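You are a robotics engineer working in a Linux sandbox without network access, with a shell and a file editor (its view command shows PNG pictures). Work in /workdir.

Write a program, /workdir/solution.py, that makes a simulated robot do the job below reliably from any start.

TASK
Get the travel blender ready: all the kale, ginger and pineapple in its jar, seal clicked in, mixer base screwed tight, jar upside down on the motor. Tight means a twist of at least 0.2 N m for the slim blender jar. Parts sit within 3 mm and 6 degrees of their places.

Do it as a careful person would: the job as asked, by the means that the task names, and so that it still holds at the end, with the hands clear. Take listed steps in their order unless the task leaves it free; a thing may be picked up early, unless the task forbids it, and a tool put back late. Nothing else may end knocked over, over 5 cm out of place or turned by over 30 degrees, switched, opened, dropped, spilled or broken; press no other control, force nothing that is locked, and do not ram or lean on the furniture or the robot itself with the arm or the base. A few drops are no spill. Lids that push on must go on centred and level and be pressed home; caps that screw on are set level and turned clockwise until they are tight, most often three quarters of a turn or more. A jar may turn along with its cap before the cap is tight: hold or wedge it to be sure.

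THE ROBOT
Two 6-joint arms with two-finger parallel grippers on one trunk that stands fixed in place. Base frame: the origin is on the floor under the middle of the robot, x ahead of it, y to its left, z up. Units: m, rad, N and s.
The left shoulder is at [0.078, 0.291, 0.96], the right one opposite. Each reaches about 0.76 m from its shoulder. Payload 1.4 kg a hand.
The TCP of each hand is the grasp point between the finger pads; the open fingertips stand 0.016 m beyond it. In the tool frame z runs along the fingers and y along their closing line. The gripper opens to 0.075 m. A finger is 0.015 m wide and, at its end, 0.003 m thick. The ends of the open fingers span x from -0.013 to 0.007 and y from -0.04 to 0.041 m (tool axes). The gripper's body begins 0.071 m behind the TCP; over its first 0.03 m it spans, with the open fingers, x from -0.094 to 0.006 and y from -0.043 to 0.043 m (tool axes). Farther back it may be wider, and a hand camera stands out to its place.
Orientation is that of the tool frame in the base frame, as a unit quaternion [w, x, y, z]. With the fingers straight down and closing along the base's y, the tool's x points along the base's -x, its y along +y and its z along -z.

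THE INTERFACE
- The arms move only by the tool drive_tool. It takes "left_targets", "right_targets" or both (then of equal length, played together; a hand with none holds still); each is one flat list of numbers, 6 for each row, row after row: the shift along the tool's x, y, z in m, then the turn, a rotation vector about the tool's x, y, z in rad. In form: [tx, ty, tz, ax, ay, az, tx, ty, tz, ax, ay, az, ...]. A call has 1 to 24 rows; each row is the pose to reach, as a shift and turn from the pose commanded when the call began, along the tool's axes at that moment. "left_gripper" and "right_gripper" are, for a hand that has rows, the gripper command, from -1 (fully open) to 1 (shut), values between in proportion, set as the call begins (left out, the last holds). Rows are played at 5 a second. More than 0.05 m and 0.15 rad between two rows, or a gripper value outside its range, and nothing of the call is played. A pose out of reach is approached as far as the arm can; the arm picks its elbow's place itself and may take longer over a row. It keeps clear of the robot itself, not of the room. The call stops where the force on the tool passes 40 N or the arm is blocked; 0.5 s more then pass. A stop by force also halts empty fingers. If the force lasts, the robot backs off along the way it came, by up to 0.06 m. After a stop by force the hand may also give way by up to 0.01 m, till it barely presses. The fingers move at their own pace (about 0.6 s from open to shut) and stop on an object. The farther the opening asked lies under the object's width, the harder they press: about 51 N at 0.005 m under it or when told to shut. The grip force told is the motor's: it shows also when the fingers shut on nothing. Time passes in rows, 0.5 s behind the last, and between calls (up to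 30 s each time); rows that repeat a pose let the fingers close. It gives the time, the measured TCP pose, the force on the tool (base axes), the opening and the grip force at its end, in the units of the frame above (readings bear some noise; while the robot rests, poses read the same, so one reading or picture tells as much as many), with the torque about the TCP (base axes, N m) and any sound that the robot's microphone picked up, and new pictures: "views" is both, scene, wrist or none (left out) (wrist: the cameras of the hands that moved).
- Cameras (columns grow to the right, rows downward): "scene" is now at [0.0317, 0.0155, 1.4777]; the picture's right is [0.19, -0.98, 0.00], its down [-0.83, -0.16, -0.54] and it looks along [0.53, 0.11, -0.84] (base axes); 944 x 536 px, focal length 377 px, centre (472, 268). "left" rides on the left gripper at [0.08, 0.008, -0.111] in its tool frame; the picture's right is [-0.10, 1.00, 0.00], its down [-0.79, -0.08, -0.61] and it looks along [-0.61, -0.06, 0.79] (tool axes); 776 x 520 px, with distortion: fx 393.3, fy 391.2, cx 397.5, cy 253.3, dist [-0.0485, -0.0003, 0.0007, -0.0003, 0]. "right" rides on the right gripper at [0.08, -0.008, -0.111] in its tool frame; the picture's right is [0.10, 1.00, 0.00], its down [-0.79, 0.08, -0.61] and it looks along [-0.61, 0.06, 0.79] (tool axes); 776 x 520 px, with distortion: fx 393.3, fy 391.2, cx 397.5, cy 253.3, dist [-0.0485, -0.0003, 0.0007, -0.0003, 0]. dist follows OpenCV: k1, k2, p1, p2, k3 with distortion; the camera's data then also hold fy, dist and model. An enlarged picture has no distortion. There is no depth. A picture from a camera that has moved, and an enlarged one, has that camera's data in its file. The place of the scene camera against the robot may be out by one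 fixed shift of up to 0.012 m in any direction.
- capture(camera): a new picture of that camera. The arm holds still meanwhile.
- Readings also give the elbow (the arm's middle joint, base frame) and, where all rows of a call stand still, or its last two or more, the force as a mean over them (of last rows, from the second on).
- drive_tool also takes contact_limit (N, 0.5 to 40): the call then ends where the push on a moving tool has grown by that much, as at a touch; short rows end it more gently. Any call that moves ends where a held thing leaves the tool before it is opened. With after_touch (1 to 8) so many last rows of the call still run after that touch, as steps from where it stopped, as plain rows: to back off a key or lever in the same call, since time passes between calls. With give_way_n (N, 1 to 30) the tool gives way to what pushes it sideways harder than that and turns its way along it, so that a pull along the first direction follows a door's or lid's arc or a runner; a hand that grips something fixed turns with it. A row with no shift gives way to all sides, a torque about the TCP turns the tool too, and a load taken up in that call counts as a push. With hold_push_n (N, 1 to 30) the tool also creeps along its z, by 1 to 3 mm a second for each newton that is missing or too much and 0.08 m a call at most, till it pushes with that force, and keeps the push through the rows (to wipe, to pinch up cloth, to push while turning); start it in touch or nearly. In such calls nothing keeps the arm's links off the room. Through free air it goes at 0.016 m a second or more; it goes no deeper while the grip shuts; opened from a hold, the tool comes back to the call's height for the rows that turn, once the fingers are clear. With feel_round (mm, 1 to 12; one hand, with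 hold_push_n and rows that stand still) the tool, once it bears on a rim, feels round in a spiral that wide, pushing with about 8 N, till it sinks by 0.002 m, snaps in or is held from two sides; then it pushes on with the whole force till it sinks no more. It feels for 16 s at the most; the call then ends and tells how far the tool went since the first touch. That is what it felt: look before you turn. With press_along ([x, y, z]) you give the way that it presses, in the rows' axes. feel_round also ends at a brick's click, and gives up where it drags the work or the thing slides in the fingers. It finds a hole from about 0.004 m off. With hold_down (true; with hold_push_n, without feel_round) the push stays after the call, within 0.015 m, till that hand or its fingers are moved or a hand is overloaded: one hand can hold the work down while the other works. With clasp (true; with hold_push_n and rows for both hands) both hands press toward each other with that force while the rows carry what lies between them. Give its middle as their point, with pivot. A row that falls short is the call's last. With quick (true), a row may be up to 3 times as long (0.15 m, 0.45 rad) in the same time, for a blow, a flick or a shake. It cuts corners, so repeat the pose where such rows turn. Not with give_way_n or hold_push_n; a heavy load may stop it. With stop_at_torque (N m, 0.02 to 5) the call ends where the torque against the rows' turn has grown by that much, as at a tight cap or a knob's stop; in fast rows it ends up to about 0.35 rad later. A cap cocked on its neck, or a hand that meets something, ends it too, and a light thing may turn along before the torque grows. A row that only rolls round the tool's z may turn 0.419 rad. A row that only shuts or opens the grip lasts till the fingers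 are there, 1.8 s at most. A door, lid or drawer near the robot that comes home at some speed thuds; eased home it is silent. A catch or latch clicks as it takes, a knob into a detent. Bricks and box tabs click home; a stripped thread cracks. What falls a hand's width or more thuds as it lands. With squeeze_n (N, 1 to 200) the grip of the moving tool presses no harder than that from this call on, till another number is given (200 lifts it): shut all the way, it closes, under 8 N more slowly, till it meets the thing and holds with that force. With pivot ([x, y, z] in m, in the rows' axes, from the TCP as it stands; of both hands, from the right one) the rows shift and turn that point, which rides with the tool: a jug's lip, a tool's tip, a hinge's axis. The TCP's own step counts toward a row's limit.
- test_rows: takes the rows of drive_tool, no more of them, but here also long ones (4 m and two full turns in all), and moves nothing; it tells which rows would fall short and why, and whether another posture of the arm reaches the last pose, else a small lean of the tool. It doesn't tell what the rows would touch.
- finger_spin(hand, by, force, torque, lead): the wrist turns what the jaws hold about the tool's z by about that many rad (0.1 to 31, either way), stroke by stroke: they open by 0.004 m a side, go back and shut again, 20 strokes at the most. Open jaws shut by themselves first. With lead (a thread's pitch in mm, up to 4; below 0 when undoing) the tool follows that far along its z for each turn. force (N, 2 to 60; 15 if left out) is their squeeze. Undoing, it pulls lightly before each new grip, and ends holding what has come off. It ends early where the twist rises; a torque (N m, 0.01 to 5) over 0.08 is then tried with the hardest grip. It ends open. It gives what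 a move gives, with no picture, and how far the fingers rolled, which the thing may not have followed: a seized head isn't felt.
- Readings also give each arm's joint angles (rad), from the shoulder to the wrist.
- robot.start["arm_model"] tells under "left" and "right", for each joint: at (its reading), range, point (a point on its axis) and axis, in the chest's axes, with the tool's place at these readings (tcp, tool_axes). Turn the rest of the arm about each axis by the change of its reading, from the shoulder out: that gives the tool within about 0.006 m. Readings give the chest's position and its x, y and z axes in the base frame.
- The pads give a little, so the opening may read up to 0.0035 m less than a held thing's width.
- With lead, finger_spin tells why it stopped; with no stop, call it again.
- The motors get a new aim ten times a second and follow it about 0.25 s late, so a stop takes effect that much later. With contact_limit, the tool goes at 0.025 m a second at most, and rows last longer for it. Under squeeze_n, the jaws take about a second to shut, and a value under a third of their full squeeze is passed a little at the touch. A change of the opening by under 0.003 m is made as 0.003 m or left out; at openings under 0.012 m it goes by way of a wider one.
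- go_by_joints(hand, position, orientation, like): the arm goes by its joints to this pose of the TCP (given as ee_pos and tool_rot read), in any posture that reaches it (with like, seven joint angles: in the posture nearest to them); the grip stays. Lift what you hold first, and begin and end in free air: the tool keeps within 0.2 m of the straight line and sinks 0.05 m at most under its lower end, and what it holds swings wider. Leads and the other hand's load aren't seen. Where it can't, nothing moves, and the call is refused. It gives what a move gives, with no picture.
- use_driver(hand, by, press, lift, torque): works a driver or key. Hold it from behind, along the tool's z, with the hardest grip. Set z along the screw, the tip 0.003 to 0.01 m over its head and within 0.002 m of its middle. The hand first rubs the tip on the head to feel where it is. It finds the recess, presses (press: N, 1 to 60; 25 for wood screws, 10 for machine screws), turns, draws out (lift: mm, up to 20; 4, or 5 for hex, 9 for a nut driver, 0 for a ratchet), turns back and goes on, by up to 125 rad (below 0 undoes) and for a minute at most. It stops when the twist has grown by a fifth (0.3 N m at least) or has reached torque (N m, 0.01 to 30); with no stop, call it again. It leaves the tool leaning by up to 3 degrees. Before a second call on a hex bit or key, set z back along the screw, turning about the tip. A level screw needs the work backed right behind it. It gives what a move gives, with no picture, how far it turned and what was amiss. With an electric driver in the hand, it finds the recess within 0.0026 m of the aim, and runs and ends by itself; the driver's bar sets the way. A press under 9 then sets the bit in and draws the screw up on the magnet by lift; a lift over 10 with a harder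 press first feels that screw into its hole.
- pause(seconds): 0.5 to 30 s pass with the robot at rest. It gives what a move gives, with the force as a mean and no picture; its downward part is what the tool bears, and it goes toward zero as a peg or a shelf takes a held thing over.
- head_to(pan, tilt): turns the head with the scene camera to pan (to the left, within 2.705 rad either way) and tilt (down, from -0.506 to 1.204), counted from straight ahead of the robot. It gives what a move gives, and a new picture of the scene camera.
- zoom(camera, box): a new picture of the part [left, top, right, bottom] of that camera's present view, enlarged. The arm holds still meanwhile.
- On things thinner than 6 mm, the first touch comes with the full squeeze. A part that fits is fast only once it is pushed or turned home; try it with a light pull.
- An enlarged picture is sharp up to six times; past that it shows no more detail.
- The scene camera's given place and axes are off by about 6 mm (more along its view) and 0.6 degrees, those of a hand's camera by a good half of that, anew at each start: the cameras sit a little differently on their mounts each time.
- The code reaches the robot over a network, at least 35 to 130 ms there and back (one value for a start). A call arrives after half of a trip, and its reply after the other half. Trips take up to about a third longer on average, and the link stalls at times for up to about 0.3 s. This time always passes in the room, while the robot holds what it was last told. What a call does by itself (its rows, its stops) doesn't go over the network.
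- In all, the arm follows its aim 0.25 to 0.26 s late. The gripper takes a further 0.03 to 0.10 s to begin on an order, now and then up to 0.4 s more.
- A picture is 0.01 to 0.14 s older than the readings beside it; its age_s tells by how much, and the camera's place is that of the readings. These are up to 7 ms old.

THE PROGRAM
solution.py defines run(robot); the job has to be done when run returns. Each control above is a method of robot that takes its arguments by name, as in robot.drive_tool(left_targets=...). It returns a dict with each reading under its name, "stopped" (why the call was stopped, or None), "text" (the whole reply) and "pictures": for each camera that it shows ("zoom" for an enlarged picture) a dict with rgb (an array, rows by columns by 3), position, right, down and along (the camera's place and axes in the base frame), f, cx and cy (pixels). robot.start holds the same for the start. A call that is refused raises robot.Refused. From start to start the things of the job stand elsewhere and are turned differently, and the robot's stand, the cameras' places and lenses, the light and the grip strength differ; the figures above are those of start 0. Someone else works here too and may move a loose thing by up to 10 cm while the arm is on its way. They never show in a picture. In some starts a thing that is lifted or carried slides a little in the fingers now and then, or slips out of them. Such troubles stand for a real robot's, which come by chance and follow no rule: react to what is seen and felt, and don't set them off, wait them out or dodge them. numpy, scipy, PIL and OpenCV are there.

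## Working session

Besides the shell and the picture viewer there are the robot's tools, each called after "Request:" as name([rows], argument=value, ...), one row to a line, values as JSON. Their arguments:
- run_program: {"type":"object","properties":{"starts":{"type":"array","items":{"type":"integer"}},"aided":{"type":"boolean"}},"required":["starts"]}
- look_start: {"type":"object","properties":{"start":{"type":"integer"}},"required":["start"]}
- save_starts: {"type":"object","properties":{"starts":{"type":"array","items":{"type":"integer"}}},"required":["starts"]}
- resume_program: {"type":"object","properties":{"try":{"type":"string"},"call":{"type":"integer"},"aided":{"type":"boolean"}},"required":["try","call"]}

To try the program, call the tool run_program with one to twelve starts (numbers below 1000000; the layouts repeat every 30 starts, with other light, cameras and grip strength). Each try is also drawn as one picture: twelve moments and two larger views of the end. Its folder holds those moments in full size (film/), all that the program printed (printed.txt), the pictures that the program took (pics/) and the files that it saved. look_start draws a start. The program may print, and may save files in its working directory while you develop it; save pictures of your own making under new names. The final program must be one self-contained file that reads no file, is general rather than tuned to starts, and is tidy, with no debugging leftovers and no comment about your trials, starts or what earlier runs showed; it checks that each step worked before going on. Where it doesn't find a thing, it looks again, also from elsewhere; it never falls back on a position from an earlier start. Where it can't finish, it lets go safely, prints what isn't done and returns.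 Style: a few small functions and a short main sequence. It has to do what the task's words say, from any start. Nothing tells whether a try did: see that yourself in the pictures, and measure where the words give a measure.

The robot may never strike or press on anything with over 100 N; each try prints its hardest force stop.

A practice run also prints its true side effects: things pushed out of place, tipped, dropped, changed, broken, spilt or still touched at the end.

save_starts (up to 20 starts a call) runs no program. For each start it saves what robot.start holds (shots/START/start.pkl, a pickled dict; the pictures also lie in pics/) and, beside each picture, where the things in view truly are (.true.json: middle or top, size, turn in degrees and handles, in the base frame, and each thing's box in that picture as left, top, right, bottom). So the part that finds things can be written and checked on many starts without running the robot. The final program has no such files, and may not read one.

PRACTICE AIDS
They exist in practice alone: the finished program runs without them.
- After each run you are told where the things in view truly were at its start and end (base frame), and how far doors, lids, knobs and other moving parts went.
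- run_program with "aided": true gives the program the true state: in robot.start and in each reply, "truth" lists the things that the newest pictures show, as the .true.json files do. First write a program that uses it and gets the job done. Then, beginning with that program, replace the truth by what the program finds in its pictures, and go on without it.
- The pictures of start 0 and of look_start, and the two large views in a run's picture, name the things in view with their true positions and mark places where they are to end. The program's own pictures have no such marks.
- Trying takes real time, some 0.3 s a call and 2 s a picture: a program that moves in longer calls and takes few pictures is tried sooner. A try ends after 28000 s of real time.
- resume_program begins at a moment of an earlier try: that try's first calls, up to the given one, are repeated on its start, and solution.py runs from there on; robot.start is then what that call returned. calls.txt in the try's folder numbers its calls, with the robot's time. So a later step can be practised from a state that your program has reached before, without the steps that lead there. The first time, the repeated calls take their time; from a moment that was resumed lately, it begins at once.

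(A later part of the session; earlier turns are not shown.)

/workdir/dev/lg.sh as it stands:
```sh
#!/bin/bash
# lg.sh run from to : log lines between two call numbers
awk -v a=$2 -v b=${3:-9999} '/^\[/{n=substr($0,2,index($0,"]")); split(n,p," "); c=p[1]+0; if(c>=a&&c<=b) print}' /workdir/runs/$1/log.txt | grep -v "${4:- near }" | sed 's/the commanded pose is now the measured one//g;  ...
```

Request:
run_program(starts=[316,317,318,319,320,321,322,323,324,325,326], aided=true)

```text
start 316: the program ran to its end; ended at 750 s after 463 calls; force stops 0; side effects: none; picture: runs/067_start316/film.png
truly, at the start (base frame, m): small mixer base middle [0.535, -0.218, 0.758], turned 58.0 degrees; pineapple cube middle [0.357, -0.086, 0.752], turned -153.0 degrees; pineapple cube middle [0.226, 0.333, 0.752], turned 144.0 degrees; pineapple cube middle [0.385, 0.281, 0.752], turned -1.0 degrees; ginger nub middle [0.437, -0.086, 0.751], turned 105.0 degrees; kale wad middle [0.224, 0.053, 0.752], turned 157.0 degrees; kale wad middle [0.461, -0.011, 0.752], turned -24.0 degrees; kale wad middle [0.383, 0.033, 0.752], turned -84.0 degrees; seal ring middle [0.641, -0.064, 0.757], turned -61.0 degrees; slim blender jar middle [0.545, -0.004, 0.817], turned 138.0 degrees; small chopping board middle [0.304, 0.184, 0.746], turned -45.0 degrees; travel blender motor middle [0.513, 0.103, 0.791], turned -45.0 degrees; ginger shot pack middle [0.209, 0.442, 0.758], turned 43.0 degrees; leaflet middle [0.676, 0.221, 0.873], turned -51.0 degrees; drying rest middle [0.641, -0.064, 0.747], turned -61.0 degrees
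truly, at the end (base frame, m): small mixer base middle [0.514, 0.103, 0.84], turned 39.0 degrees; pineapple cube middle [0.512, 0.113, 0.908], turned 4.0 degrees; pineapple cube middle [0.501, 0.103, 0.929], turned 4.0 degrees; pineapple cube middle [0.516, 0.092, 0.89], turned 99.0 degrees; ginger nub middle [0.51, 0.118, 0.886], turned -22.0 degrees; kale wad middle [0.525, 0.097, 0.93], turned 2.0 degrees; kale wad middle [0.502, 0.1, 0.867], turned -173.0 degrees; seal ring middle [0.514, 0.103, 0.842], turned 169.0 degrees; slim blender jar middle [0.514, 0.103, 0.922], turned -67.0 degrees
truly, parts that move: green mailer right lid wing turns from 90 (shut) to 0 (open) degrees: 0 at the start, 0 to 0 on the way, 0 at the end; green mailer lid turns from 90 (shut) to 0 (open) degrees: -0 at the start, -0 to -0 on the way, -0 at the end; green mailer tuck flap turns from 90 (shut) to 0 (open) degrees: 0 at the start, 0 to 0 on the way, 0 at the end; green mailer right inner wall turns from 90 (shut) to 0 (open) degrees: 0 at the start, 0 to 0 on the way, 0 at the end; green mailer right wall top turns from 90 (shut) to 0 (open) degrees: 0 at the start, 0 to 0 on the way, 0 at the end; green mailer right back ear turns from 90 (shut) to 0 (open) degrees: 0 at the start, 0 to 0 on the way, 0 at the end
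cpu 183 rss 338 MB

start 317: the program ran to its end; ended at 721 s after 446 calls; force stops 0; side effects: none; picture: runs/067_start317/film.png
truly, at the start (base frame, m): small mixer base middle [0.409, -0.065, 0.758], turned -115.0 degrees; pineapple cube middle [0.344, 0.013, 0.752], turned 177.0 degrees; pineapple cube middle [0.298, 0.231, 0.764], turned -51.0 degrees; pineapple cube middle [0.397, 0.342, 0.752], turned 132.0 degrees; ginger nub middle [0.519, 0.018, 0.751], turned 67.0 degrees; kale wad middle [0.257, 0.13, 0.752], turned 155.0 degrees; kale wad middle [0.328, 0.302, 0.764], turned -52.0 degrees; kale wad middle [0.467, 0.271, 0.752], turned -70.0 degrees; seal ring middle [0.652, -0.155, 0.757], turned -18.0 degrees; slim blender jar middle [0.655, 0.005, 0.817], turned 145.0 degrees; small chopping board middle [0.326, 0.26, 0.746], turned -44.0 degrees; travel blender motor middle [0.548, 0.138, 0.791], turned -45.0 degrees; ginger shot pack middle [0.244, 0.477, 0.758], turned 43.0 degrees
truly, at the end (base frame, m): small mixer base middle [0.549, 0.138, 0.84], turned -176.0 degrees; pineapple cube middle [0.539, 0.141, 0.874], turned 79.0 degrees; pineapple cube middle [0.536, 0.142, 0.949], turned -109.0 degrees; pineapple cube middle [0.54, 0.133, 0.925], turned 154.0 degrees; ginger nub middle [0.546, 0.125, 0.859], turned -75.0 degrees; kale wad middle [0.536, 0.143, 0.901], turned 167.0 degrees; kale wad middle [0.56, 0.131, 0.946], turned -110.0 degrees; kale wad middle [0.563, 0.138, 0.873], turned 71.0 degrees; seal ring middle [0.549, 0.138, 0.842], turned 20.0 degrees; slim blender jar middle [0.549, 0.138, 0.922], turned 141.0 degrees
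truly, parts that move: green mailer right lid wing turns from 90 (shut) to 0 (open) degrees: 0 at the start, 0 to 0 on the way, 0 at the end; green mailer back wall turns from 90 (shut) to 0 (open) degrees: -0 at the start, -0 to -0 on the way, -0 at the end; green mailer right inner wall turns from 90 (shut) to 0 (open) degrees: 0 at the start, 0 to 0 on the way, 0 at the end; green mailer lid turns from 90 (shut) to 0 (open) degrees: -0 at the start, -0 to -0 on the way, -0 at the end; green mailer right back ear turns from 90 (shut) to 0 (open) degrees: 0 at the start, 0 to 0 on the way, 0 at the end
cpu 204 rss 337 MB

start 318: the program ran to its end; ended at 830 s after 535 calls; force stops 0; side effects: none; picture: runs/067_start318/film.png
truly, at the start (base frame, m): small mixer base middle [0.553, -0.58, 0.758], turned -56.0 degrees; pineapple cube middle [0.292, -0.087, 0.764], turned -106.0 degrees; pineapple cube middle [0.238, -0.443, 0.752], turned 145.0 degrees; ginger nub middle [0.455, -0.059, 0.751], turned -73.0 degrees; kale wad middle [0.361, -0.056, 0.764], turned -80.0 degrees; kale wad middle [0.473, -0.132, 0.752], turned -93.0 degrees; kale wad middle [0.303, -0.351, 0.752], turned -116.0 degrees; seal ring middle [0.251, -0.634, 0.757], turned -93.0 degrees; slim blender jar middle [0.371, -0.532, 0.817], turned 82.0 degrees; travel blender motor middle [0.435, -0.39, 0.791], turned -90.0 degrees; green mailer right inner wall middle [0.286, 0.103, 0.741], turned to 0.0 degrees (shut 90.0, open 0.0); green mailer right wall top middle [0.286, 0.13, 0.741], turned to 0.0 degrees (shut 90.0, open 0.0); small chopping board middle [0.332, -0.144, 0.746], turned -85.0 degrees; green mailer right outer wall middle [0.286, 0.157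, 0.741], turned to 0.0 degrees (shut 90.0, open 0.0); ginger shot pack middle [0.46, 0.065, 0.758], turned -2.0 degrees; green mailer right front ear middle [0.211, 0.163, 0.741], turned to -0.0 degrees (shut 90.0, open 0.0)
truly, at the end (base frame, m): small mixer base middle [0.434, -0.389, 0.84], turned 133.0 degrees; pineapple cube middle [0.427, -0.379, 0.921], turned -160.0 degrees; pineapple cube middle [0.423, -0.383, 0.95], turned 59.0 degrees; pineapple cube middle [0.44, -0.399, 0.925], turned -163.0 degrees; ginger nub middle [0.423, -0.401, 0.908], turned 98.0 degrees; kale wad middle [0.427, -0.4, 0.884], turned -129.0 degrees; kale wad middle [0.426, -0.396, 0.861], turned 105.0 degrees; kale wad middle [0.447, -0.392, 0.948], turned 44.0 degrees; seal ring middle [0.434, -0.389, 0.842], turned 43.0 degrees; slim blender jar middle [0.434, -0.389, 0.922], turned -82.0 degrees
truly, parts that move: green mailer right inner wall turns from 90 (shut) to 0 (open) degrees: 0 at the start, 0 to 0 on the way, 0 at the end; green mailer right wall top turns from 90 (shut) to 0 (open) degrees: 0 at the start, 0 to 0 on the way, 0 at the end; green mailer right outer wall turns from 90 (shut) to 0 (open) degrees: 0 at the start, 0 to 0 on the way, 0 at the end; green mailer right front ear turns from 90 (shut) to 0 (open) degrees: -0 at the start, -0 to -0 on the way, -0 at the end; green mailer right back ear turns from 90 (shut) to 0 (open) degrees: 0 at the start, 0 to 0 on the way, 0 at the end; green mailer back wall turns from 90 (shut) to 0 (open) degrees: -0 at the start, -0 to -0 on the way, -0 at the end; green mailer right lid wing turns from 90 (shut) to 0 (open) degrees: 0 at the start, 0 to 0 on the way, 0 at the end; green mailer lid turns from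 90 (shut) to 0 (open) degrees: -0 at the start, -0 to -0 on the way, -0 at the end
  ! take call 368 the left hand lost its hold
cpu 226 rss 382 MB

start 319: the program ran to its end; ended at 1010 s after 614 calls; force stops 0; side effects: none; picture: runs/067_start319/film.png
truly, at the start (base frame, m): small mixer base middle [0.513, -0.102, 0.758], turned 22.0 degrees; pineapple cube middle [0.518, 0.229, 0.752], turned -88.0 degrees; pineapple cube middle [0.382, 0.12, 0.764], turned -52.0 degrees; pineapple cube middle [0.411, -0.087, 0.752], turned 11.0 degrees; ginger nub middle [0.34, 0.301, 0.751], turned -166.0 degrees; kale wad middle [0.35, 0.016, 0.752], turned 134.0 degrees; kale wad middle [0.443, -0.025, 0.752], turned 174.0 degrees; kale wad middle [0.569, 0.155, 0.752], turned -18.0 degrees; seal ring middle [0.67, -0.234, 0.757], turned -28.0 degrees; slim blender jar middle [0.712, -0.068, 0.817], turned 155.0 degrees; small chopping board middle [0.41, 0.148, 0.746], turned -45.0 degrees; green mailer right inner wall middle [0.165, 0.311, 0.741], turned to 0.0 degrees (shut 90.0, open 0.0); ginger shot pack middle [0.315, 0.407, 0.758], turned 43.0 degrees; travel blender motor middle [0.619, 0.067, 0.791], turned -45.0 degrees; green mailer right back ear middle [0.176, 0.406, 0.741], turned to 0.0 degrees (shut 90.0, open 0.0); green mailer right lid wing middle [0.221, 0.47, 0.741], turned to 0.0 degrees (shut 90.0, open 0.0)
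truly, at the end (base frame, m): small mixer base middle [0.619, 0.067, 0.84], turned -21.0 degrees; pineapple cube middle [0.632, 0.067, 0.886], turned 103.0 degrees; pineapple cube middle [0.622, 0.078, 0.957], turned -26.0 degrees; pineapple cube middle [0.629, 0.061, 0.935], turned 118.0 degrees; ginger nub middle [0.605, 0.058, 0.938], turned -29.0 degrees; kale wad middle [0.614, 0.08, 0.932], turned -2.0 degrees; kale wad middle [0.625, 0.08, 0.91], turned 67.0 degrees; kale wad middle [0.625, 0.076, 0.863], turned -142.0 degrees; seal ring middle [0.619, 0.067, 0.842], turned 145.0 degrees; slim blender jar middle [0.619, 0.067, 0.922], turned -151.0 degrees
truly, parts that move: green mailer right inner wall turns from 90 (shut) to 0 (open) degrees: 0 at the start, 0 to 0 on the way, 0 at the end; green mailer right back ear turns from 90 (shut) to 0 (open) degrees: 0 at the start, 0 to 0 on the way, 0 at the end; green mailer right lid wing turns from 90 (shut) to 0 (open) degrees: 0 at the start, 0 to 0 on the way, 0 at the end; green mailer lid turns from 90 (shut) to 0 (open) degrees: -0 at the start, -0 to -0 on the way, -0 at the end; green mailer right wall top turns from 90 (shut) to 0 (open) degrees: 0 at the start, 0 to 0 on the way, 0 at the end; green mailer right outer wall turns from 90 (shut) to 0 (open) degrees: 0 at the start, 0 to 0 on the way, 0 at the end; green mailer back wall turns from 90 (shut) to 0 (open) degrees: -0 at the start, -0 to -0 on the way, -0 at the end
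  ! grasp call 116 the base has been moved
  ! seat call 459 the base did not go home
cpu 227 rss 370 MB

start 320: the program ran to its end; ended at 1003 s after 425 calls; force stops 0; side effects: none; picture: runs/067_start320/film.png
truly, at the start (base frame, m): small mixer base middle [0.703, -0.267, 0.758], turned 24.0 degrees; pineapple cube middle [0.323, -0.047, 0.752], turned 144.0 degrees; pineapple cube middle [0.44, -0.041, 0.752], turned 160.0 degrees; pineapple cube middle [0.45, 0.034, 0.752], turned 27.0 degrees; ginger nub middle [0.502, -0.113, 0.751], turned -52.0 degrees; kale wad middle [0.455, 0.25, 0.752], turned -110.0 degrees; kale wad middle [0.313, 0.221, 0.764], turned -52.0 degrees; kale wad middle [0.501, 0.193, 0.752], turned 109.0 degrees; seal ring middle [0.581, -0.222, 0.757], turned -54.0 degrees; slim blender jar middle [0.663, -0.048, 0.817], turned 157.0 degrees; small chopping board middle [0.311, 0.179, 0.746], turned -44.0 degrees; travel blender motor middle [0.548, 0.067, 0.791], turned -45.0 degrees; drying rest middle [0.581, -0.222, 0.747], turned -54.0 degrees; ginger shot pack middle [0.244, 0.407, 0.758], turned 43.0 degrees
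truly, at the end (base frame, m): small mixer base middle [0.764, -0.2, 0.758], turned 25.0 degrees; pineapple cube middle [0.27, 0.18, 0.791], turned 174.0 degrees; pineapple cube middle [0.296, 0.18, 0.808], turned 179.0 degrees; pineapple cube middle [0.285, 0.171, 0.833], turned 24.0 degrees; ginger nub middle [0.27, 0.183, 0.813], turned 18.0 degrees; kale wad middle [0.288, 0.168, 0.768], turned -116.0 degrees; kale wad middle [0.271, 0.187, 0.768], turned -43.0 degrees; kale wad middle [0.295, 0.187, 0.786], turned -108.0 degrees; seal ring middle [0.581, -0.222, 0.757], turned -54.0 degrees; slim blender jar middle [0.284, 0.18, 0.829], turned 37.0 degrees
truly, parts that move: green mailer lid turns from 90 (shut) to 0 (open) degrees: -0 at the start, -0 to -0 on the way, -0 at the end; green mailer tuck flap turns from 90 (shut) to 0 (open) degrees: 0 at the start, 0 to 0 on the way, 0 at the end; green mailer right inner wall turns from 90 (shut) to 0 (open) degrees: 0 at the start, 0 to 0 on the way, 0 at the end; green mailer right back ear turns from 90 (shut) to 0 (open) degrees: 0 at the start, 0 to 0 on the way, 0 at the end; green mailer right lid wing turns from 90 (shut) to 0 (open) degrees: 0 at the start, 0 to 0 on the way, 0 at the end; green mailer right wall top turns from 90 (shut) to 0 (open) degrees: 0 at the start, 0 to 0 on the way, 0 at the end; green mailer right outer wall turns from 90 (shut) to 0 (open) degrees: 0 at the start, 0 to 0 on the way, 0 at the end
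  ! grasp call 118 the jar has been moved
  ! survey call 177 the jar was not found
  ! survey call 235 the ginger was not found
  ! grasp call 381 the base is not where it was seen
  ! relocate call 388 there is no room to move the base
  ! relocate call 394 there is no room to move the base
  ! relocate call 400 there is no room to move the base
  ! relocate call 406 there is no room to move the base
  ! relocate call 412 there is no room to move the base
  ! relocate call 418 there is no room to move the base
  ! relocate call 424 there is no room to move the base
Not done: clicking the seal in, screwing the base tight, setting the jar on the motor.
cpu 344 rss 338 MB

start 321: the program ran to its end; ended at 762 s after 478 calls; force stops 0; side effects: none; picture: runs/067_start321/film.png
truly, at the start (base frame, m): small mixer base middle [0.495, -0.145, 0.758], turned -73.0 degrees; pineapple cube middle [0.369, -0.072, 0.752], turned 154.0 degrees; pineapple cube middle [0.406, 0.24, 0.752], turned 123.0 degrees; pineapple cube middle [0.561, 0.164, 0.752], turned -173.0 degrees; ginger nub middle [0.53, -0.049, 0.751], turned 47.0 degrees; kale wad middle [0.292, 0.317, 0.752], turned -45.0 degrees; kale wad middle [0.425, -0.002, 0.752], turned 177.0 degrees; kale wad middle [0.289, 0.002, 0.752], turned 12.0 degrees; seal ring middle [0.73, -0.124, 0.757], turned -20.0 degrees; slim blender jar middle [0.657, -0.007, 0.817], turned 105.0 degrees; small chopping board middle [0.339, 0.148, 0.746], turned -45.0 degrees; travel blender motor middle [0.548, 0.067, 0.791], turned -45.0 degrees; ginger shot pack middle [0.244, 0.407, 0.758], turned 43.0 degrees
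truly, at the end (base frame, m): small mixer base middle [0.548, 0.067, 0.84], turned -171.0 degrees; pineapple cube middle [0.557, 0.059, 0.925], turned 64.0 degrees; pineapple cube middle [0.537, 0.07, 0.925], turned -125.0 degrees; pineapple cube middle [0.548, 0.078, 0.88], turned -95.0 degrees; ginger nub middle [0.55, 0.08, 0.859], turned 0.0 degrees; kale wad middle [0.553, 0.079, 0.948], turned 46.0 degrees; kale wad middle [0.56, 0.065, 0.903], turned 69.0 degrees; kale wad middle [0.537, 0.074, 0.902], turned -66.0 degrees; seal ring middle [0.548, 0.067, 0.842], turned -149.0 degrees; slim blender jar middle [0.548, 0.067, 0.922], turned -20.0 degrees
truly, parts that move: green mailer lid turns from 90 (shut) to 0 (open) degrees: -0 at the start, -0 to -0 on the way, -0 at the end; green mailer tuck flap turns from 90 (shut) to 0 (open) degrees: 0 at the start, 0 to 0 on the way, 0 at the end; green mailer right inner wall turns from 90 (shut) to 0 (open) degrees: 0 at the start, 0 to 0 on the way, 0 at the end; green mailer right back ear turns from 90 (shut) to 0 (open) degrees: 0 at the start, 0 to 0 on the way, 0 at the end; green mailer right lid wing turns from 90 (shut) to 0 (open) degrees: 0 at the start, 0 to 0 on the way, 0 at the end; green mailer right wall top turns from 90 (shut) to 0 (open) degrees: 0 at the start, 0 to 0 on the way, 0 at the end; green mailer right outer wall turns from 90 (shut) to 0 (open) degrees: 0 at the start, 0 to 0 on the way, 0 at the end
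cpu 193 rss 345 MB

start 322: the program ran to its end; ended at 654 s after 376 calls; force stops 0; side effects: none; picture: runs/067_start322/film.png
truly, at the start (base frame, m): small mixer base middle [0.371, -0.23, 0.758], turned 64.0 degrees; pineapple cube middle [0.279, 0.018, 0.752], turned -50.0 degrees; pineapple cube middle [0.519, 0.093, 0.752], turned 91.0 degrees; pineapple cube middle [0.497, 0.008, 0.752], turned -43.0 degrees; ginger nub middle [0.329, -0.045, 0.751], turned -70.0 degrees; kale wad middle [0.536, 0.172, 0.752], turned 56.0 degrees; kale wad middle [0.482, 0.269, 0.752], turned -11.0 degrees; kale wad middle [0.354, -0.147, 0.752], turned -8.0 degrees; seal ring middle [0.441, -0.398, 0.757], turned -56.0 degrees; slim blender jar middle [0.52, -0.228, 0.817], turned 65.0 degrees; green mailer right front ear middle [0.261, 0.463, 0.741], turned to -0.0 degrees (shut 90.0, open 0.0); green mailer right wall top middle [0.336, 0.43, 0.741], turned to 0.0 degrees (shut 90.0, open 0.0); green mailer right outer wall middle [0.336, 0.458, 0.741], turned to 0.0 degrees (shut 90.0, open 0.0); green mailer right inner wall middle [0.336, 0.403, 0.741], turned to 0.0 degrees (shut 90.0, open 0.0); green mailer right back ear middle [0.411, 0.463, 0.741], turned to 0.0 degrees (shut 90.0, open 0.0); green mailer front wall middle [0.26, 0.57, 0.741], turned to 0.0 degrees (shut 90.0, open 0.0)
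truly, at the end (base frame, m): small mixer base middle [0.351, -0.203, 0.77], turned 131.0 degrees; pineapple cube middle [0.354, 0.17, 0.768], turned -103.0 degrees; pineapple cube middle [0.366, 0.184, 0.813], turned 4.0 degrees; pineapple cube middle [0.371, 0.165, 0.833], turned -94.0 degrees; kale wad middle [0.366, 0.159, 0.805], turned 154.0 degrees; kale wad middle [0.353, 0.178, 0.79], turned 92.0 degrees; slim blender jar middle [0.366, 0.171, 0.829], turned 40.0 degrees
truly, parts that move: green mailer right front ear turns from 90 (shut) to 0 (open) degrees: -0 at the start, -0 to -0 on the way, -0 at the end; green mailer right wall top turns from 90 (shut) to 0 (open) degrees: 0 at the start, 0 to 0 on the way, 0 at the end; green mailer right outer wall turns from 90 (shut) to 0 (open) degrees: 0 at the start, 0 to 0 on the way, 0 at the end; green mailer right inner wall turns from 90 (shut) to 0 (open) degrees: 0 at the start, 0 to 0 on the way, 0 at the end; green mailer right back ear turns from 90 (shut) to 0 (open) degrees: 0 at the start, 0 to 0 on the way, 0 at the end; green mailer front wall turns from 90 (shut) to 0 (open) degrees: 0 at the start, 0 to 0 on the way, 0 at the end; green mailer right lid wing turns from 90 (shut) to 0 (open) degrees: 0 at the start, 0 to 0 on the way, 0 at the end
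  ! grasp call 331 the left hand lost its hold
  ! relocate call 339 there is no room to move the base
  ! relocate call 345 there is no room to move the base
  ! relocate call 351 there is no room to move the base
  ! relocate call 357 there is no room to move the base
  ! relocate call 363 there is no room to move the base
  ! relocate call 369 there is no room to move the base
  ! relocate call 375 there is no room to move the base
Not done: screwing the base tight, setting the jar on the motor.
cpu 267 rss 387 MB

start 323: the program ran to its end; ended at 776 s after 456 calls; force stops 0; side effects: none; picture: runs/067_start323/film.png
truly, at the start (base frame, m): small mixer base middle [0.474, -0.094, 0.758], turned -157.0 degrees; pineapple cube middle [0.472, 0.092, 0.752], turned -92.0 degrees; pineapple cube middle [0.354, -0.014, 0.752], turned 161.0 degrees; pineapple cube middle [0.284, 0.056, 0.752], turned 123.0 degrees; ginger nub middle [0.39, -0.062, 0.751], turned 145.0 degrees; kale wad middle [0.262, 0.152, 0.752], turned -68.0 degrees; kale wad middle [0.408, 0.063, 0.752], turned 135.0 degrees; kale wad middle [0.432, 0.292, 0.752], turned 53.0 degrees; seal ring middle [0.565, 0.045, 0.757], turned -61.0 degrees; slim blender jar middle [0.656, 0.124, 0.817], turned 158.0 degrees; small chopping board middle [0.304, 0.255, 0.746], turned -45.0 degrees; travel blender motor middle [0.513, 0.173, 0.791], turned -45.0 degrees; drying rest middle [0.565, 0.045, 0.747], turned -61.0 degrees; ginger shot pack middle [0.209, 0.513, 0.758], turned 43.0 degrees
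truly, at the end (base frame, m): small mixer base middle [0.513, 0.174, 0.84], turned 87.0 degrees; pineapple cube middle [0.509, 0.181, 0.867], turned 64.0 degrees; pineapple cube middle [0.5, 0.171, 0.904], turned -173.0 degrees; pineapple cube middle [0.521, 0.184, 0.925], turned 135.0 degrees; ginger nub middle [0.498, 0.171, 0.925], turned -1.0 degrees; kale wad middle [0.51, 0.162, 0.942], turned 147.0 degrees; kale wad middle [0.509, 0.161, 0.883], turned 79.0 degrees; kale wad middle [0.526, 0.181, 0.892], turned 18.0 degrees; seal ring middle [0.513, 0.174, 0.842], turned 110.0 degrees; slim blender jar middle [0.513, 0.174, 0.922], turned 86.0 degrees
truly, parts that move: green mailer right back ear turns from 90 (shut) to 0 (open) degrees: 0 at the start, 0 to 0 on the way, 0 at the end; green mailer right lid wing turns from 90 (shut) to 0 (open) degrees: 0 at the start, 0 to 0 on the way, 0 at the end; green mailer right inner wall turns from 90 (shut) to 0 (open) degrees: 0 at the start, 0 to 0 on the way, 0 at the end; green mailer right wall top turns from 90 (shut) to 0 (open) degrees: 0 at the start, 0 to 0 on the way, 0 at the end
cpu 195 rss 334 MB

start 324: the program ran to its end; ended at 768 s after 484 calls; force stops 0; side effects: none; picture: runs/067_start324/film.png
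truly, at the start (base frame, m): small mixer base middle [0.262, 0.022, 0.758], turned 51.0 degrees; pineapple cube middle [0.24, 0.177, 0.764], turned -66.0 degrees; pineapple cube middle [0.503, -0.04, 0.752], turned -50.0 degrees; pineapple cube middle [0.632, 0.054, 0.752], turned 77.0 degrees; ginger nub middle [0.253, 0.351, 0.751], turned -118.0 degrees; kale wad middle [0.218, 0.074, 0.752], turned -5.0 degrees; kale wad middle [0.407, -0.076, 0.752], turned -153.0 degrees; kale wad middle [0.445, 0.213, 0.752], turned 16.0 degrees; seal ring middle [0.545, -0.184, 0.757], turned -58.0 degrees; slim blender jar middle [0.569, -0.064, 0.817], turned 145.0 degrees; small chopping board middle [0.307, 0.16, 0.746], turned -45.0 degrees; drying rest middle [0.545, -0.184, 0.747], turned -58.0 degrees; travel blender motor middle [0.513, 0.103, 0.791], turned -45.0 degrees; ginger shot pack middle [0.209, 0.442, 0.758], turned 43.0 degrees
truly, at the end (base frame, m): small mixer base middle [0.514, 0.102, 0.84], turned 68.0 degrees; pineapple cube middle [0.504, 0.102, 0.94], turned -145.0 degrees; pineapple cube middle [0.504, 0.109, 0.888], turned 59.0 degrees; pineapple cube middle [0.508, 0.109, 0.864], turned -162.0 degrees; ginger nub middle [0.527, 0.096, 0.941], turned 111.0 degrees; kale wad middle [0.525, 0.095, 0.909], turned 39.0 degrees; kale wad middle [0.5, 0.104, 0.911], turned 60.0 degrees; kale wad middle [0.519, 0.115, 0.926], turned -14.0 degrees; seal ring middle [0.514, 0.102, 0.842], turned 134.0 degrees; slim blender jar middle [0.514, 0.102, 0.922], turned 138.0 degrees
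truly, parts that move: green mailer right lid wing turns from 90 (shut) to 0 (open) degrees: 0 at the start, 0 to 0 on the way, 0 at the end; green mailer lid turns from 90 (shut) to 0 (open) degrees: -0 at the start, -0 to -0 on the way, -0 at the end; green mailer back wall turns from 90 (shut) to 0 (open) degrees: -0 at the start, -0 to -0 on the way, -0 at the end; green mailer tuck flap turns from 90 (shut) to 0 (open) degrees: 0 at the start, 0 to 0 on the way, 0 at the end; green mailer right back ear turns from 90 (shut) to 0 (open) degrees: 0 at the start, 0 to 0 on the way, 0 at the end; green mailer right inner wall turns from 90 (shut) to 0 (open) degrees: 0 at the start, 0 to 0 on the way, 0 at the end
cpu 197 rss 379 MB

start 325: the program ran to its end; ended at 937 s after 556 calls; force stops 0; side effects: none; picture: runs/067_start325/film.png
truly, at the start (base frame, m): small mixer base middle [0.466, -0.006, 0.758], turned 136.0 degrees; pineapple cube middle [0.284, 0.091, 0.752], turned -166.0 degrees; pineapple cube middle [0.501, 0.26, 0.752], turned -68.0 degrees; pineapple cube middle [0.256, 0.39, 0.752], turned 99.0 degrees; ginger nub middle [0.366, -0.012, 0.751], turned 1.0 degrees; kale wad middle [0.432, 0.334, 0.752], turned -162.0 degrees; kale wad middle [0.374, 0.354, 0.752], turned 82.0 degrees; kale wad middle [0.438, 0.102, 0.752], turned 70.0 degrees; seal ring middle [0.675, -0.069, 0.757], turned -77.0 degrees; slim blender jar middle [0.61, 0.058, 0.817], turned 139.0 degrees; small chopping board middle [0.339, 0.219, 0.746], turned -45.0 degrees; travel blender motor middle [0.548, 0.138, 0.791], turned -45.0 degrees; ginger shot pack middle [0.244, 0.477, 0.758], turned 43.0 degrees; leaflet middle [0.669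, 0.322, 0.873], turned -54.0 degrees
truly, at the end (base frame, m): small mixer base middle [0.548, 0.138, 0.84], turned -166.0 degrees; pineapple cube middle [0.537, 0.139, 0.913], turned -13.0 degrees; pineapple cube middle [0.555, 0.144, 0.865], turned -60.0 degrees; pineapple cube middle [0.542, 0.13, 0.938], turned 56.0 degrees; ginger nub middle [0.549, 0.156, 0.9], turned 11.0 degrees; kale wad middle [0.561, 0.137, 0.915], turned -104.0 degrees; kale wad middle [0.537, 0.142, 0.884], turned -42.0 degrees; kale wad middle [0.56, 0.132, 0.891], turned -15.0 degrees; seal ring middle [0.548, 0.138, 0.842], turned -94.0 degrees; slim blender jar middle [0.548, 0.138, 0.922], turned -26.0 degrees
truly, parts that move: green mailer right lid wing turns from 90 (shut) to 0 (open) degrees: 0 at the start, 0 to 0 on the way, 0 at the end; green mailer back wall turns from 90 (shut) to 0 (open) degrees: -0 at the start, -0 to -0 on the way, -0 at the end; green mailer lid turns from 90 (shut) to 0 (open) degrees: -0 at the start, -0 to -0 on the way, -0 at the end; green mailer tuck flap turns from 90 (shut) to 0 (open) degrees: 0 at the start, 0 to 0 on the way, 0 at the end; green mailer right inner wall turns from 90 (shut) to 0 (open) degrees: 0 at the start, 0 to 0 on the way, 0 at the end; green mailer right wall top turns from 90 (shut) to 0 (open) degrees: 0 at the start, 0 to 0 on the way, 0 at the end; green mailer right outer wall turns from 90 (shut) to 0 (open) degrees: 0 at the start, 0 to 0 on the way, 0 at the end; green mailer right back ear turns from 90 (shut) to 0 (open) degrees: 0 at the start, 0 to 0 on the way, 0 at the end
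  ! grasp call 357 the left hand lost its hold
  ! grasp call 398 the left hand lost its hold
cpu 235 rss 338 MB

start 326: the program ran to its end; ended at 810 s after 491 calls; force stops 0; side effects: none; picture: runs/067_start326/film.png
truly, at the start (base frame, m): small mixer base middle [0.692, 0.146, 0.758], turned 64.0 degrees; pineapple cube middle [0.305, 0.065, 0.752], turned 24.0 degrees; pineapple cube middle [0.35, -0.023, 0.752], turned 44.0 degrees; pineapple cube middle [0.4, -0.072, 0.752], turned 151.0 degrees; ginger nub middle [0.22, 0.175, 0.751], turned -63.0 degrees; kale wad middle [0.419, 0.086, 0.752], turned -33.0 degrees; kale wad middle [0.424, 0.304, 0.752], turned -117.0 degrees; kale wad middle [0.223, 0.394, 0.752], turned -126.0 degrees; seal ring middle [0.64, -0.069, 0.757], turned -46.0 degrees; slim blender jar middle [0.575, 0.047, 0.817], turned 114.0 degrees; small chopping board middle [0.304, 0.255, 0.746], turned -45.0 degrees; travel blender motor middle [0.513, 0.173, 0.791], turned -45.0 degrees; ginger shot pack middle [0.209, 0.513, 0.758], turned 43.0 degrees; leaflet middle [0.712, 0.369, 0.873], turned -47.0 degrees
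truly, at the end (base frame, m): small mixer base middle [0.512, 0.173, 0.84], turned -97.0 degrees; pineapple cube middle [0.524, 0.169, 0.95], turned -81.0 degrees; pineapple cube middle [0.5, 0.169, 0.927], turned 120.0 degrees; pineapple cube middle [0.508, 0.185, 0.904], turned 31.0 degrees; ginger nub middle [0.522, 0.179, 0.861], turned -93.0 degrees; kale wad middle [0.519, 0.182, 0.882], turned -163.0 degrees; kale wad middle [0.522, 0.182, 0.931], turned -81.0 degrees; kale wad middle [0.502, 0.181, 0.952], turned 84.0 degrees; seal ring middle [0.512, 0.173, 0.842], turned -144.0 degrees; slim blender jar middle [0.512, 0.173, 0.922], turned 96.0 degrees
truly, parts that move: green mailer right back ear turns from 90 (shut) to 0 (open) degrees: 0 at the start, 0 to 0 on the way, 0 at the end; green mailer right lid wing turns from 90 (shut) to 0 (open) degrees: 0 at the start, 0 to 0 on the way, 0 at the end; green mailer back wall turns from 90 (shut) to 0 (open) degrees: -0 at the start, -0 to -0 on the way, -0 at the end; green mailer lid turns from 90 (shut) to 0 (open) degrees: -0 at the start, -0 to -0 on the way, -0 at the end; green mailer right inner wall turns from 90 (shut) to 0 (open) degrees: 0 at the start, 0 to 0 on the way, 0 at the end
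cpu 207 rss 344 MB
```

```bash
cd /workdir/dev; echo 322; W=190 ./lg.sh 067_start322 295 345 ' fit [0-9]\| near '; echo 325;  W=150 ./lg.sh 067_start325 340 400 ' fit [0-9]\| near \|things\|plan'
```

```text
322
[295 492s] survey 
[300 492s] fit jar 0.37 moved [0. 0. 0. 0. 0. 0.] err [ 2. -1. -1.]
[300 492s] things plate@[ 0.429 -0.398 0.74 ] rail@[ 0.435 -0.408 0.74 ] rail@[ 0.424 -0.387 0.74 ] motor@[ 0.474 -0.089 0.74 ] jar@[0.356 0.169 0.75 ] base@[ 0.358 -0.229 0.74 ]
[300 492s] screw_base 
[300 492s] plan screw the base on 0.55
[300 492s] fetch left base@[ 0.358 -0.229 0.74 ] T[0. 0. 0.008] z[0. 0. 1.] 
[300 492s] plan take the base 1.00
[300 492s] take right base@[ 0.358 -0.229 0.74 ] T[ 0.358 -0.229 0.767] z[-0. 0. -1.] 
[300 492s] grasp right base@[ 0.358 -0.229 0.74 ] T[ 0.358 -0.229 0.767] z[-0. 0. -1.] 
[304 508s] fit base 0.93 moved [ 0. 0. 0. -0.3 -0.2 0. ] err [-0. -0. 1.]
[304 508s] close_on right base@[ 0.358 -0.229 0.74 ] T[ 0.358 -0.229 0.767] z[-0. 0. -1.] 
[310 517s] closed base [-0.4 -0.5 -0.6] [-0.8 -0.7 -0.2] 0.0591 tilt 0.00
[312 518s] in hand base err [ 1. -1. 1.] open 0.0591 30.1
[312 518s] hand_over right T[0. 0. 0.008] z[0. 0. 1.] 
[312 518s] offer right T[0. 0. 0.008] z[0. 0. 1.] 
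[312 518s] plan hand the base over 0.74
[315 524s] hold base [0.3 0.72 0.77 0.67]
[315 524s] hold moved 2.9 before err [ 0. -4. -2.] after err [ 1. -1. -1.]
[320 531s] hold base [0.73 0.73 0.76 0.79]
[320 531s] hold moved 0.0 before err [ 1. -1. -1.] after err [ 1. -1. -1.]
[321 534s] close_on left base@[0.336 0.019 0.96 ] T[0.336 0.011 0.96 ] z[ 0.01 -1. 0.03] 
[325 538s] closed base [ 0.5 -0.4 -0.3] [ 0.3 -0.2 -0.7] 0.0591 tilt -0.00
[326 538s] in hand base err [ 1. -1. -1.] open 0.0591 30.4
[330 544s] in hand base err [ 1. -0. -1.] open 0.0591 28.8
[330 544s] grasp right jar@[0.356 0.169 0.75 ] T[0.352 0.165 0.834] z[ 0.71 0.68 -0.18] 
[331 544s] [331] drive_tool {} -> stopped in row 5 (left hand): the held thing left the tool; heard: thud | 
[331 546s] ! grasp call 331 the left hand lost its hold
[331 546s] Trying again, since the left hand lost its hold.
[331 546s] free_hands 
[334 551s] survey 
[339 551s] fit jar 0.37 moved [ 0. 0. 0. 0.2 -0. 0. ] err [ 2. -1. -1.]
[339 551s] things plate@[ 0.429 -0.398 0.74 ] rail@[ 0.435 -0.408 0.74 ] rail@[ 0.424 -0.387 0.74 ] motor@[ 0.474 -0.089 0.74 ] jar@[0.357 0.169 0.75 ] base@[ 0.326 -0.213 0.77 ]
[339 551s] screw_base 
[339 551s] bring_base base@[ 0.326 -0.213 0.77 ] 
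[339 551s] plan stand the base 0.95
[339 551s] relocate base@[ 0.326 -0.213 0.77 ] 
[339 551s] plan move the base -0.47
[339 551s] ! relocate call 339 there is no room to move the base
[339 551s] Trying again, since there is no room to move the base.
[339 551s] free_hands 
[340 566s] survey 
[345 566s] fit jar 0.38 moved [0. 0. 0. 0. 0.1 0. ] err [ 2. -1. -1.]
[345 566s] things plate@[ 0.429 -0.398 0.74 ] rail@[ 0.435 -0.408 0.74 ] rail@[ 0.424 -0.387 0.74 ] motor@[ 0.474 -0.089 0.74 ] jar@[0.357 0.169 0.75 ] base@[ 0.326 -0.213 0.77 ]
[345 566s] screw_base 
[345 566s] bring_base base@[ 0.326 -0.213 0.77 ] 
[345 566s] plan stand the base 0.96
[345 566s] relocate base@[ 0.326 -0.213 0.77 ] 
[345 566s] plan move the base -0.46
[345 566s] ! relocate call 345 there is no room to move the base
[345 566s] Trying again, since there is no room to move the base.
[345 566s] free_hands 
325
[341 568s] hold base [0.25 0.7 0.69 0.68]
[341 568s] hold moved 2.6 before err [ 4. -2. -1.] after err [ 2. -0. -0.]
[346 574s] hold base [0.65 0.67 0.68 0.64]
[346 574s] hold moved 0.0 before err [ 2. -0. -0.] after err [ 2. -0. -0.]
[347 576s] close_on left base@[0.306 0.029 1.038] T[0.306 0.021 1.039] z[ 0.09 -0.99 0.07] 
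[351 581s] closed base [0.1 0.4 0.3] [1. 0.3 1. ] 0.0589 tilt 0.00
[352 581s] in hand base err [ 2. -0. -0.] open 0.0593 30.1
[356 588s] in hand base err [ 2. -1. 1.] open 0.0589 29.6
[356 588s] grasp right jar@[0.323 0.204 0.751] T[0.324 0.198 0.852] z[-0.05 1. -0.04] 
[357 588s] [357] drive_tool {} -> stopped in row 7 (left hand): the held thing left the tool; heard: thud | 
[357 590s] ! grasp call 357 the left hand lost its hold
[357 590s] Trying again, since the left hand lost its hold.
[357 590s] free_hands 
[360 594s] survey 
[365 594s] fit jar 0.36 moved [ 0. 0. 0. -0.1 0.1 0. ] err [ 3. -2. -1.]
[365 594s] screw_base 
[365 594s] fetch left base@[0.399 0.002 0.74 ] T[0. 0. 0.008] z[0. 0. 1.] 
[365 594s] take right base@[0.399 0.002 0.74 ] T[0.399 0.002 0.766] z[ 0. -0.01 -1. ] 
[365 594s] grasp right base@[0.399 0.002 0.74 ] T[0.399 0.002 0.766] z[ 0. -0.01 -1. ] 
[368 609s] fit base 0.76 moved [ 0. 0. 0. -0.8 0.9 0. ] err [2. 1. 1.]
[368 609s] close_on right base@[0.398 0.003 0.74 ] T[0.398 0.003 0.766] z[ 0. -0.01 -1. ] 
[376 619s] closed base [-0.4 -0.3 0. ] [ 1.2 -0.2 0.9] 0.0593 tilt 0.00
[378 620s] in hand base err [0. 1. 2.] open 0.0593 29.7
[378 620s] hand_over right T[0. 0. 0.008] z[0. 0. 1.] 
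[378 620s] offer right T[0. 0. 0.008] z[0. 0. 1.] 
[382 629s] hold base [0.54 0.61 0.6 0.62]
[382 629s] hold moved 2.8 before err [ 4. -3. -1.] after err [ 4. -1. 0.]
[387 635s] hold base [0.6 0.69 0.69 0.64]
[387 635s] hold moved 1.6 before err [ 4. -1. -1.] after err [ 2. -1. -0.]
[388 638s] close_on left base@[ 0.357 -0.014 1.046] T[ 0.357 -0.022 1.047] z[-0.05 -0.99 0.1 ] 
[392 642s] closed base [-0.6 0.3 0.1] [ 0. -0.1 -0.3] 0.0589 tilt -0.00
[393 642s] in hand base err [ 2. 0. -0.] open 0.0593 30.1
[397 649s] in hand base err [1. 0. 1.] open 0.0589 30.6
[397 649s] grasp right jar@[0.323 0.204 0.751] T[0.321 0.199 0.842] z[ 0.38 0.91 -0.17] 
[398 649s] [398] drive_tool {} -> stopped in row 5 (left hand): the held thing left the tool; heard: thud | 
[398 651s] ! grasp call 398 the left hand lost its hold
[398 651s] Trying again, since the left hand lost its hold.
[398 651s] free_hands 
```

```bash
cd /workdir/dev; echo 319; W=150 ./lg.sh 067_start319 415 530 ' fit [0-9]\| near \|things\|plan\|hold base'; echo 320;  W=230 ./lg.sh 067_start320 110 300 ' fit [0-9]\|plan' | grep -v "fit \(kale\|pine\|ginger\)" | head -50
```

```text
319
[416 642s] closed jar [-0.5 -0.6 -0.4] [-0.7 -0.6 -0.8] 0.0589 tilt 0.00
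[417 647s] seat left T[0.391 0.212 0.929] z[ 0. -0. -1.] 
[419 647s] hold moved 11.6 before err [ 0. 0. -3.] after err [ 5. -7. -2.]
[425 658s] seat [-0.732 -0.706 13.441]
[426 658s] [426] drive_tool {'hold_push_n': 6, 'press_along': [0.1726423964277754, -0.011137664060904256, 0.9849215986031282], 'feel_round': 7} -> Non
[426 675s] seat [-6.523 -4.655 10.447]
[429 676s] hold moved 3.2 before err [ 6. -6. -1.] after err [ 7. -8. -2.]
[436 688s] seat [ 0.196 -0.434 11.997]
[437 688s] [437] drive_tool {'hold_push_n': 6, 'press_along': [0.17843312193628924, -0.008767454181326989, 0.9839129802697224], 'feel_round': 7} -> No
[437 704s] seat [ 1.056 5.042 11.103]
[440 705s] hold moved 6.0 before err [ 6. -8. -0.] after err [ 10. -10. -4.]
[448 718s] seat [-0.495 -0.846 9.032]
[449 718s] [449] drive_tool {'hold_push_n': 6, 'press_along': [0.19609259583303648, -0.006941901232616517, 0.9805608108968756], 'feel_round': 7} -> No
[449 735s] seat [ 0.514 -15.939 9.604]
[452 735s] hold moved 15.5 before err [ 10. -10. -1.] after err [ 2. 0. -5.]
[457 746s] seat [-0.284 -0.824 10.61 ]
[458 746s] [458] drive_tool {'hold_push_n': 6, 'press_along': [0.0885986882209762, -0.0023722973991383706, 0.9960645785543085], 'feel_round': 7} -> No
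[458 762s] seat [0.529 4.763 9.467]
[459 763s] ! seat call 459 the base did not go home
[459 763s] Trying again, since the base did not go home.
[459 763s] free_hands 
[460 765s] leave right 
[461 765s] in hand jar err [-4. -1. -1.] open 0.0589 34.6
[464 773s] put_down left 
[466 773s] hold moved 4.0 before err [ 2. 2. -2.] after err [ 0. -1. -3.]
[466 773s] set_down left T[ 0.403 -0.039 0.771] z[ 0.07 -0.01 -1. ] 
[470 788s] set down [ 3.619 0.255 -4.681]
[470 788s] leave left 
[471 788s] in hand base err [-0. -1. -1.] open 0.0595 30.0
[474 795s] survey 
[479 795s] fit jar 0.47 moved [ 0. 0. 0. 2.7 -0.4 0. ] err [-1. -0. 0.]
[479 795s] screw_base 
[479 795s] fetch left base@[ 0.406 -0.038 0.776] T[0. 0. 0.008] z[0. 0. 1.] 
[479 795s] take left base@[ 0.406 -0.038 0.776] T[ 0.406 -0.038 0.768] z[-0. -0. -1.] 
[479 795s] grasp left base@[ 0.406 -0.038 0.776] T[ 0.406 -0.038 0.768] z[-0. -0. -1.] 
[482 810s] fit base 0.61 moved [ 0. 0. 0. -0.5 -0.2 0. ] err [ 0. -1. 1.]
[482 810s] close_on left base@[ 0.405 -0.039 0.776] T[ 0.405 -0.039 0.768] z[-0. -0. -1.] 
[486 816s] closed base [-0.1 0. -0.8] [ 0. -0.7 -0.6] 0.0592 tilt -0.00
[488 817s] in hand base err [ 0. -1. 1.] open 0.0592 30.7
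[488 817s] grasp right jar@[0.394 0.211 0.751] T[0.389 0.209 0.832] z[ 0.91 0.33 -0.25] 
[492 828s] fit jar 0.23 moved [ 0. 0. 0. -0.8 0.1 0. ] err [-2. -0. 0.]
[492 828s] close_on right jar@[0.393 0.211 0.751] T[0.388 0.209 0.832] z[ 0.91 0.33 -0.25] 
[495 833s] closed jar [ 0.1 -0. 0.1] [ 0.2 -0.2 -0.1] 0.0592 tilt 0.00
[496 837s] seat left T[0.394 0.211 0.928] z[ 0. -0. -1.] 
[498 837s] hold moved 2.1 before err [ 1. -1. -0.] after err [ 1. -1. -2.]
[506 850s] seat [ 1.096 -2.024 2.762]
[507 850s] in hand base err [-1. -1. -3.] open 0.0592 30.1
[516 862s] stroke 1.5939869259607176 None
[522 875s] stroke 1.5929335691758695 None
[528 888s] stroke 1.5918768901094345 None
320
[112 232s] in hand pineapple err [2. 1. 1.] open 0.0239 4.9
[113 232s] [113] drive_tool {'squeeze_n': 200, 'right_gripper': -0.17333333333333334} -> None heard: thud
[114 234s] put_in T[0.455 0.247 0.762] z[-0. 0. -1.] left kale@[0.455 0.247 0.74 ] 
[114 234s] take left kale@[0.455 0.247 0.74 ] T[0.455 0.247 0.762] z[-0. 0. -1.] 
[114 234s] grasp left kale@[0.455 0.247 0.74 ] T[0.455 0.247 0.762] z[-0. 0. -1.] 
[115 234s] [115] drive_tool {} -> None heard: thud, thud
[118 243s] near mot(-,-) jar(-,0.16) bas(-,-) rin(-,-) kal(1.40,1.41) pin(-,-) pin(-,0.00) gin(-,-)
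[118 243s] ! grasp call 118 the jar has been moved
[118 243s] Trying again, since the jar has been moved.
[118 243s] free_hands 
[120 250s] survey 
[125 250s] fit jar 0.03 moved [ 0. 0. 0. -2. 1.5 0. ] err [-153. 240. 54.]
[128 265s] fit jar 0.05 moved [0. 0. 0. 1.6 1. 0. ] err [-150. 240. 54.]
[131 276s] fit jar 0.01 moved [ 0. 0. 0. 1.8 -0.4 0. ] err [-150. 238. 54.]
[134 289s] fit jar 0.05 moved [0. 0. 0. 1.6 1.8 0. ] err [-150. 240. 54.]
[137 300s] fit jar 0.03 moved [ 0. 0. 0. 4.4 -1.6 0. ] err [-147. 237. 54.]
[140 310s] fit jar 0.02 moved [ 0. 0. 0. 2.1 -1.2 0. ] err [-149. 237. 54.]
[145 328s] fit jar 0.06 moved [0. 0. 0. 2.6 2.7 0. ] err [-149. 241. 54.]
[148 340s] fit jar 0.06 moved [ 0. 0. 0. -1.8 2.2 0. ] err [-153. 241. 54.]
[151 353s] fit jar 0.11 moved [ 0. 0. 0. -2.3 -5.7 0. ] err [-154. 233. 54.]
[154 367s] fit jar 0.06 moved [ 0. 0. 0. 2.4 -1.2 0. ] err [-149. 238. 54.]
[157 378s] fit jar 0.05 moved [ 0. 0. 0. 4.3 -0.9 0. ] err [-147. 238. 54.]
[160 388s] fit jar 0.05 moved [ 0. 0. 0. 0.9 -1. 0. ] err [-151. 238. 54.]
[163 402s] fit jar 0.07 moved [ 0. 0. 0. 3.9 -2.3 0. ] err [-148. 236. 54.]
[168 421s] fit jar 0.15 moved [ 0. 0. 0. 0.7 -5.9 0. ] err [-151. 233. 54.]
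[171 434s] fit jar 0.06 moved [0. 0. 0. 0.5 2.9 0. ] err [-151. 242. 54.]
[174 447s] fit jar 0.00 moved [ 0. 0. 0. 0. -0. 0.] err [-151. 239. 54.]
[177 460s] fit jar 0.01 moved [ 0. 0. 0. -0. 3.3 0. ] err [-152. 242. 54.]
[177 460s] ! survey call 177 the jar was not found
[177 460s] Trying again, since the jar was not found.
[177 460s] free_hands 
[178 464s] survey 
[235 687s] ! survey call 235 the ginger was not found
[235 687s] Trying again, since the ginger was not found.
[235 687s] free_hands 
[236 689s] survey 
[241 689s] fit jar 0.39 moved [ 0. 0. 0. -0.1 -0.3 0. ] err [-1. 1. 1.]
[244 722s] things motor@[0.549 0.065 0.74 ] jar@[ 0.513 -0.048 0.77 ] base@[ 0.703 -0.269 0.74 ] ring@[ 0.58 -0.223 0.755] plate@[ 0.58 -0.223 0.74 ] rail@[ 0.587 -0.233 0.74 ] rail@[ 0.573 -0.214 0.74 ] kale@[0.501 0.191 0.74 ] k
[244 722s] fill_jar 
[244 722s] bring_jar jar@[ 0.513 -0.048 0.77 ] 
[244 722s] relocate jar@[ 0.513 -0.048 0.77 ] 
[244 722s] take right jar@[ 0.513 -0.048 0.77 ] T[ 0.495 -0.126 0.774] z[ 0.31 0.7 -0.64] 
[244 722s] grasp right jar@[ 0.513 -0.048 0.77 ] T[ 0.495 -0.126 0.774] z[ 0.31 0.7 -0.64] 
[248 733s] near mot(-,1.74) bas(-,-) rin(-,-) kal(1.04,-) kal(1.33,-) pin(1.33,1.42) pin(0.93,1.41) gin(0.60,0.63)
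[248 733s] fit jar 0.27 moved [0. 0. 0.4 0.1 0.1 0. ] err [-0. 1. 1.]
[248 733s] close_on right jar@[ 0.513 -0.048 0.77 ] T[ 0.495 -0.126 0.774] z[ 0.31 0.7 -0.64] 
[254 742s] closed jar [ 0.2 0.3 -0.2] [ 0.8 -0.5 -0.1] 0.0589 tilt -0.01
[256 743s] in hand jar err [-0. 1. 2.] open 0.0586 36.4
[256 743s] set_down right T[0.286 0.174 0.832] z[-0.46 0.48 -0.75] 
[259 755s] set down [-0.135 1.573 -1.278]
```

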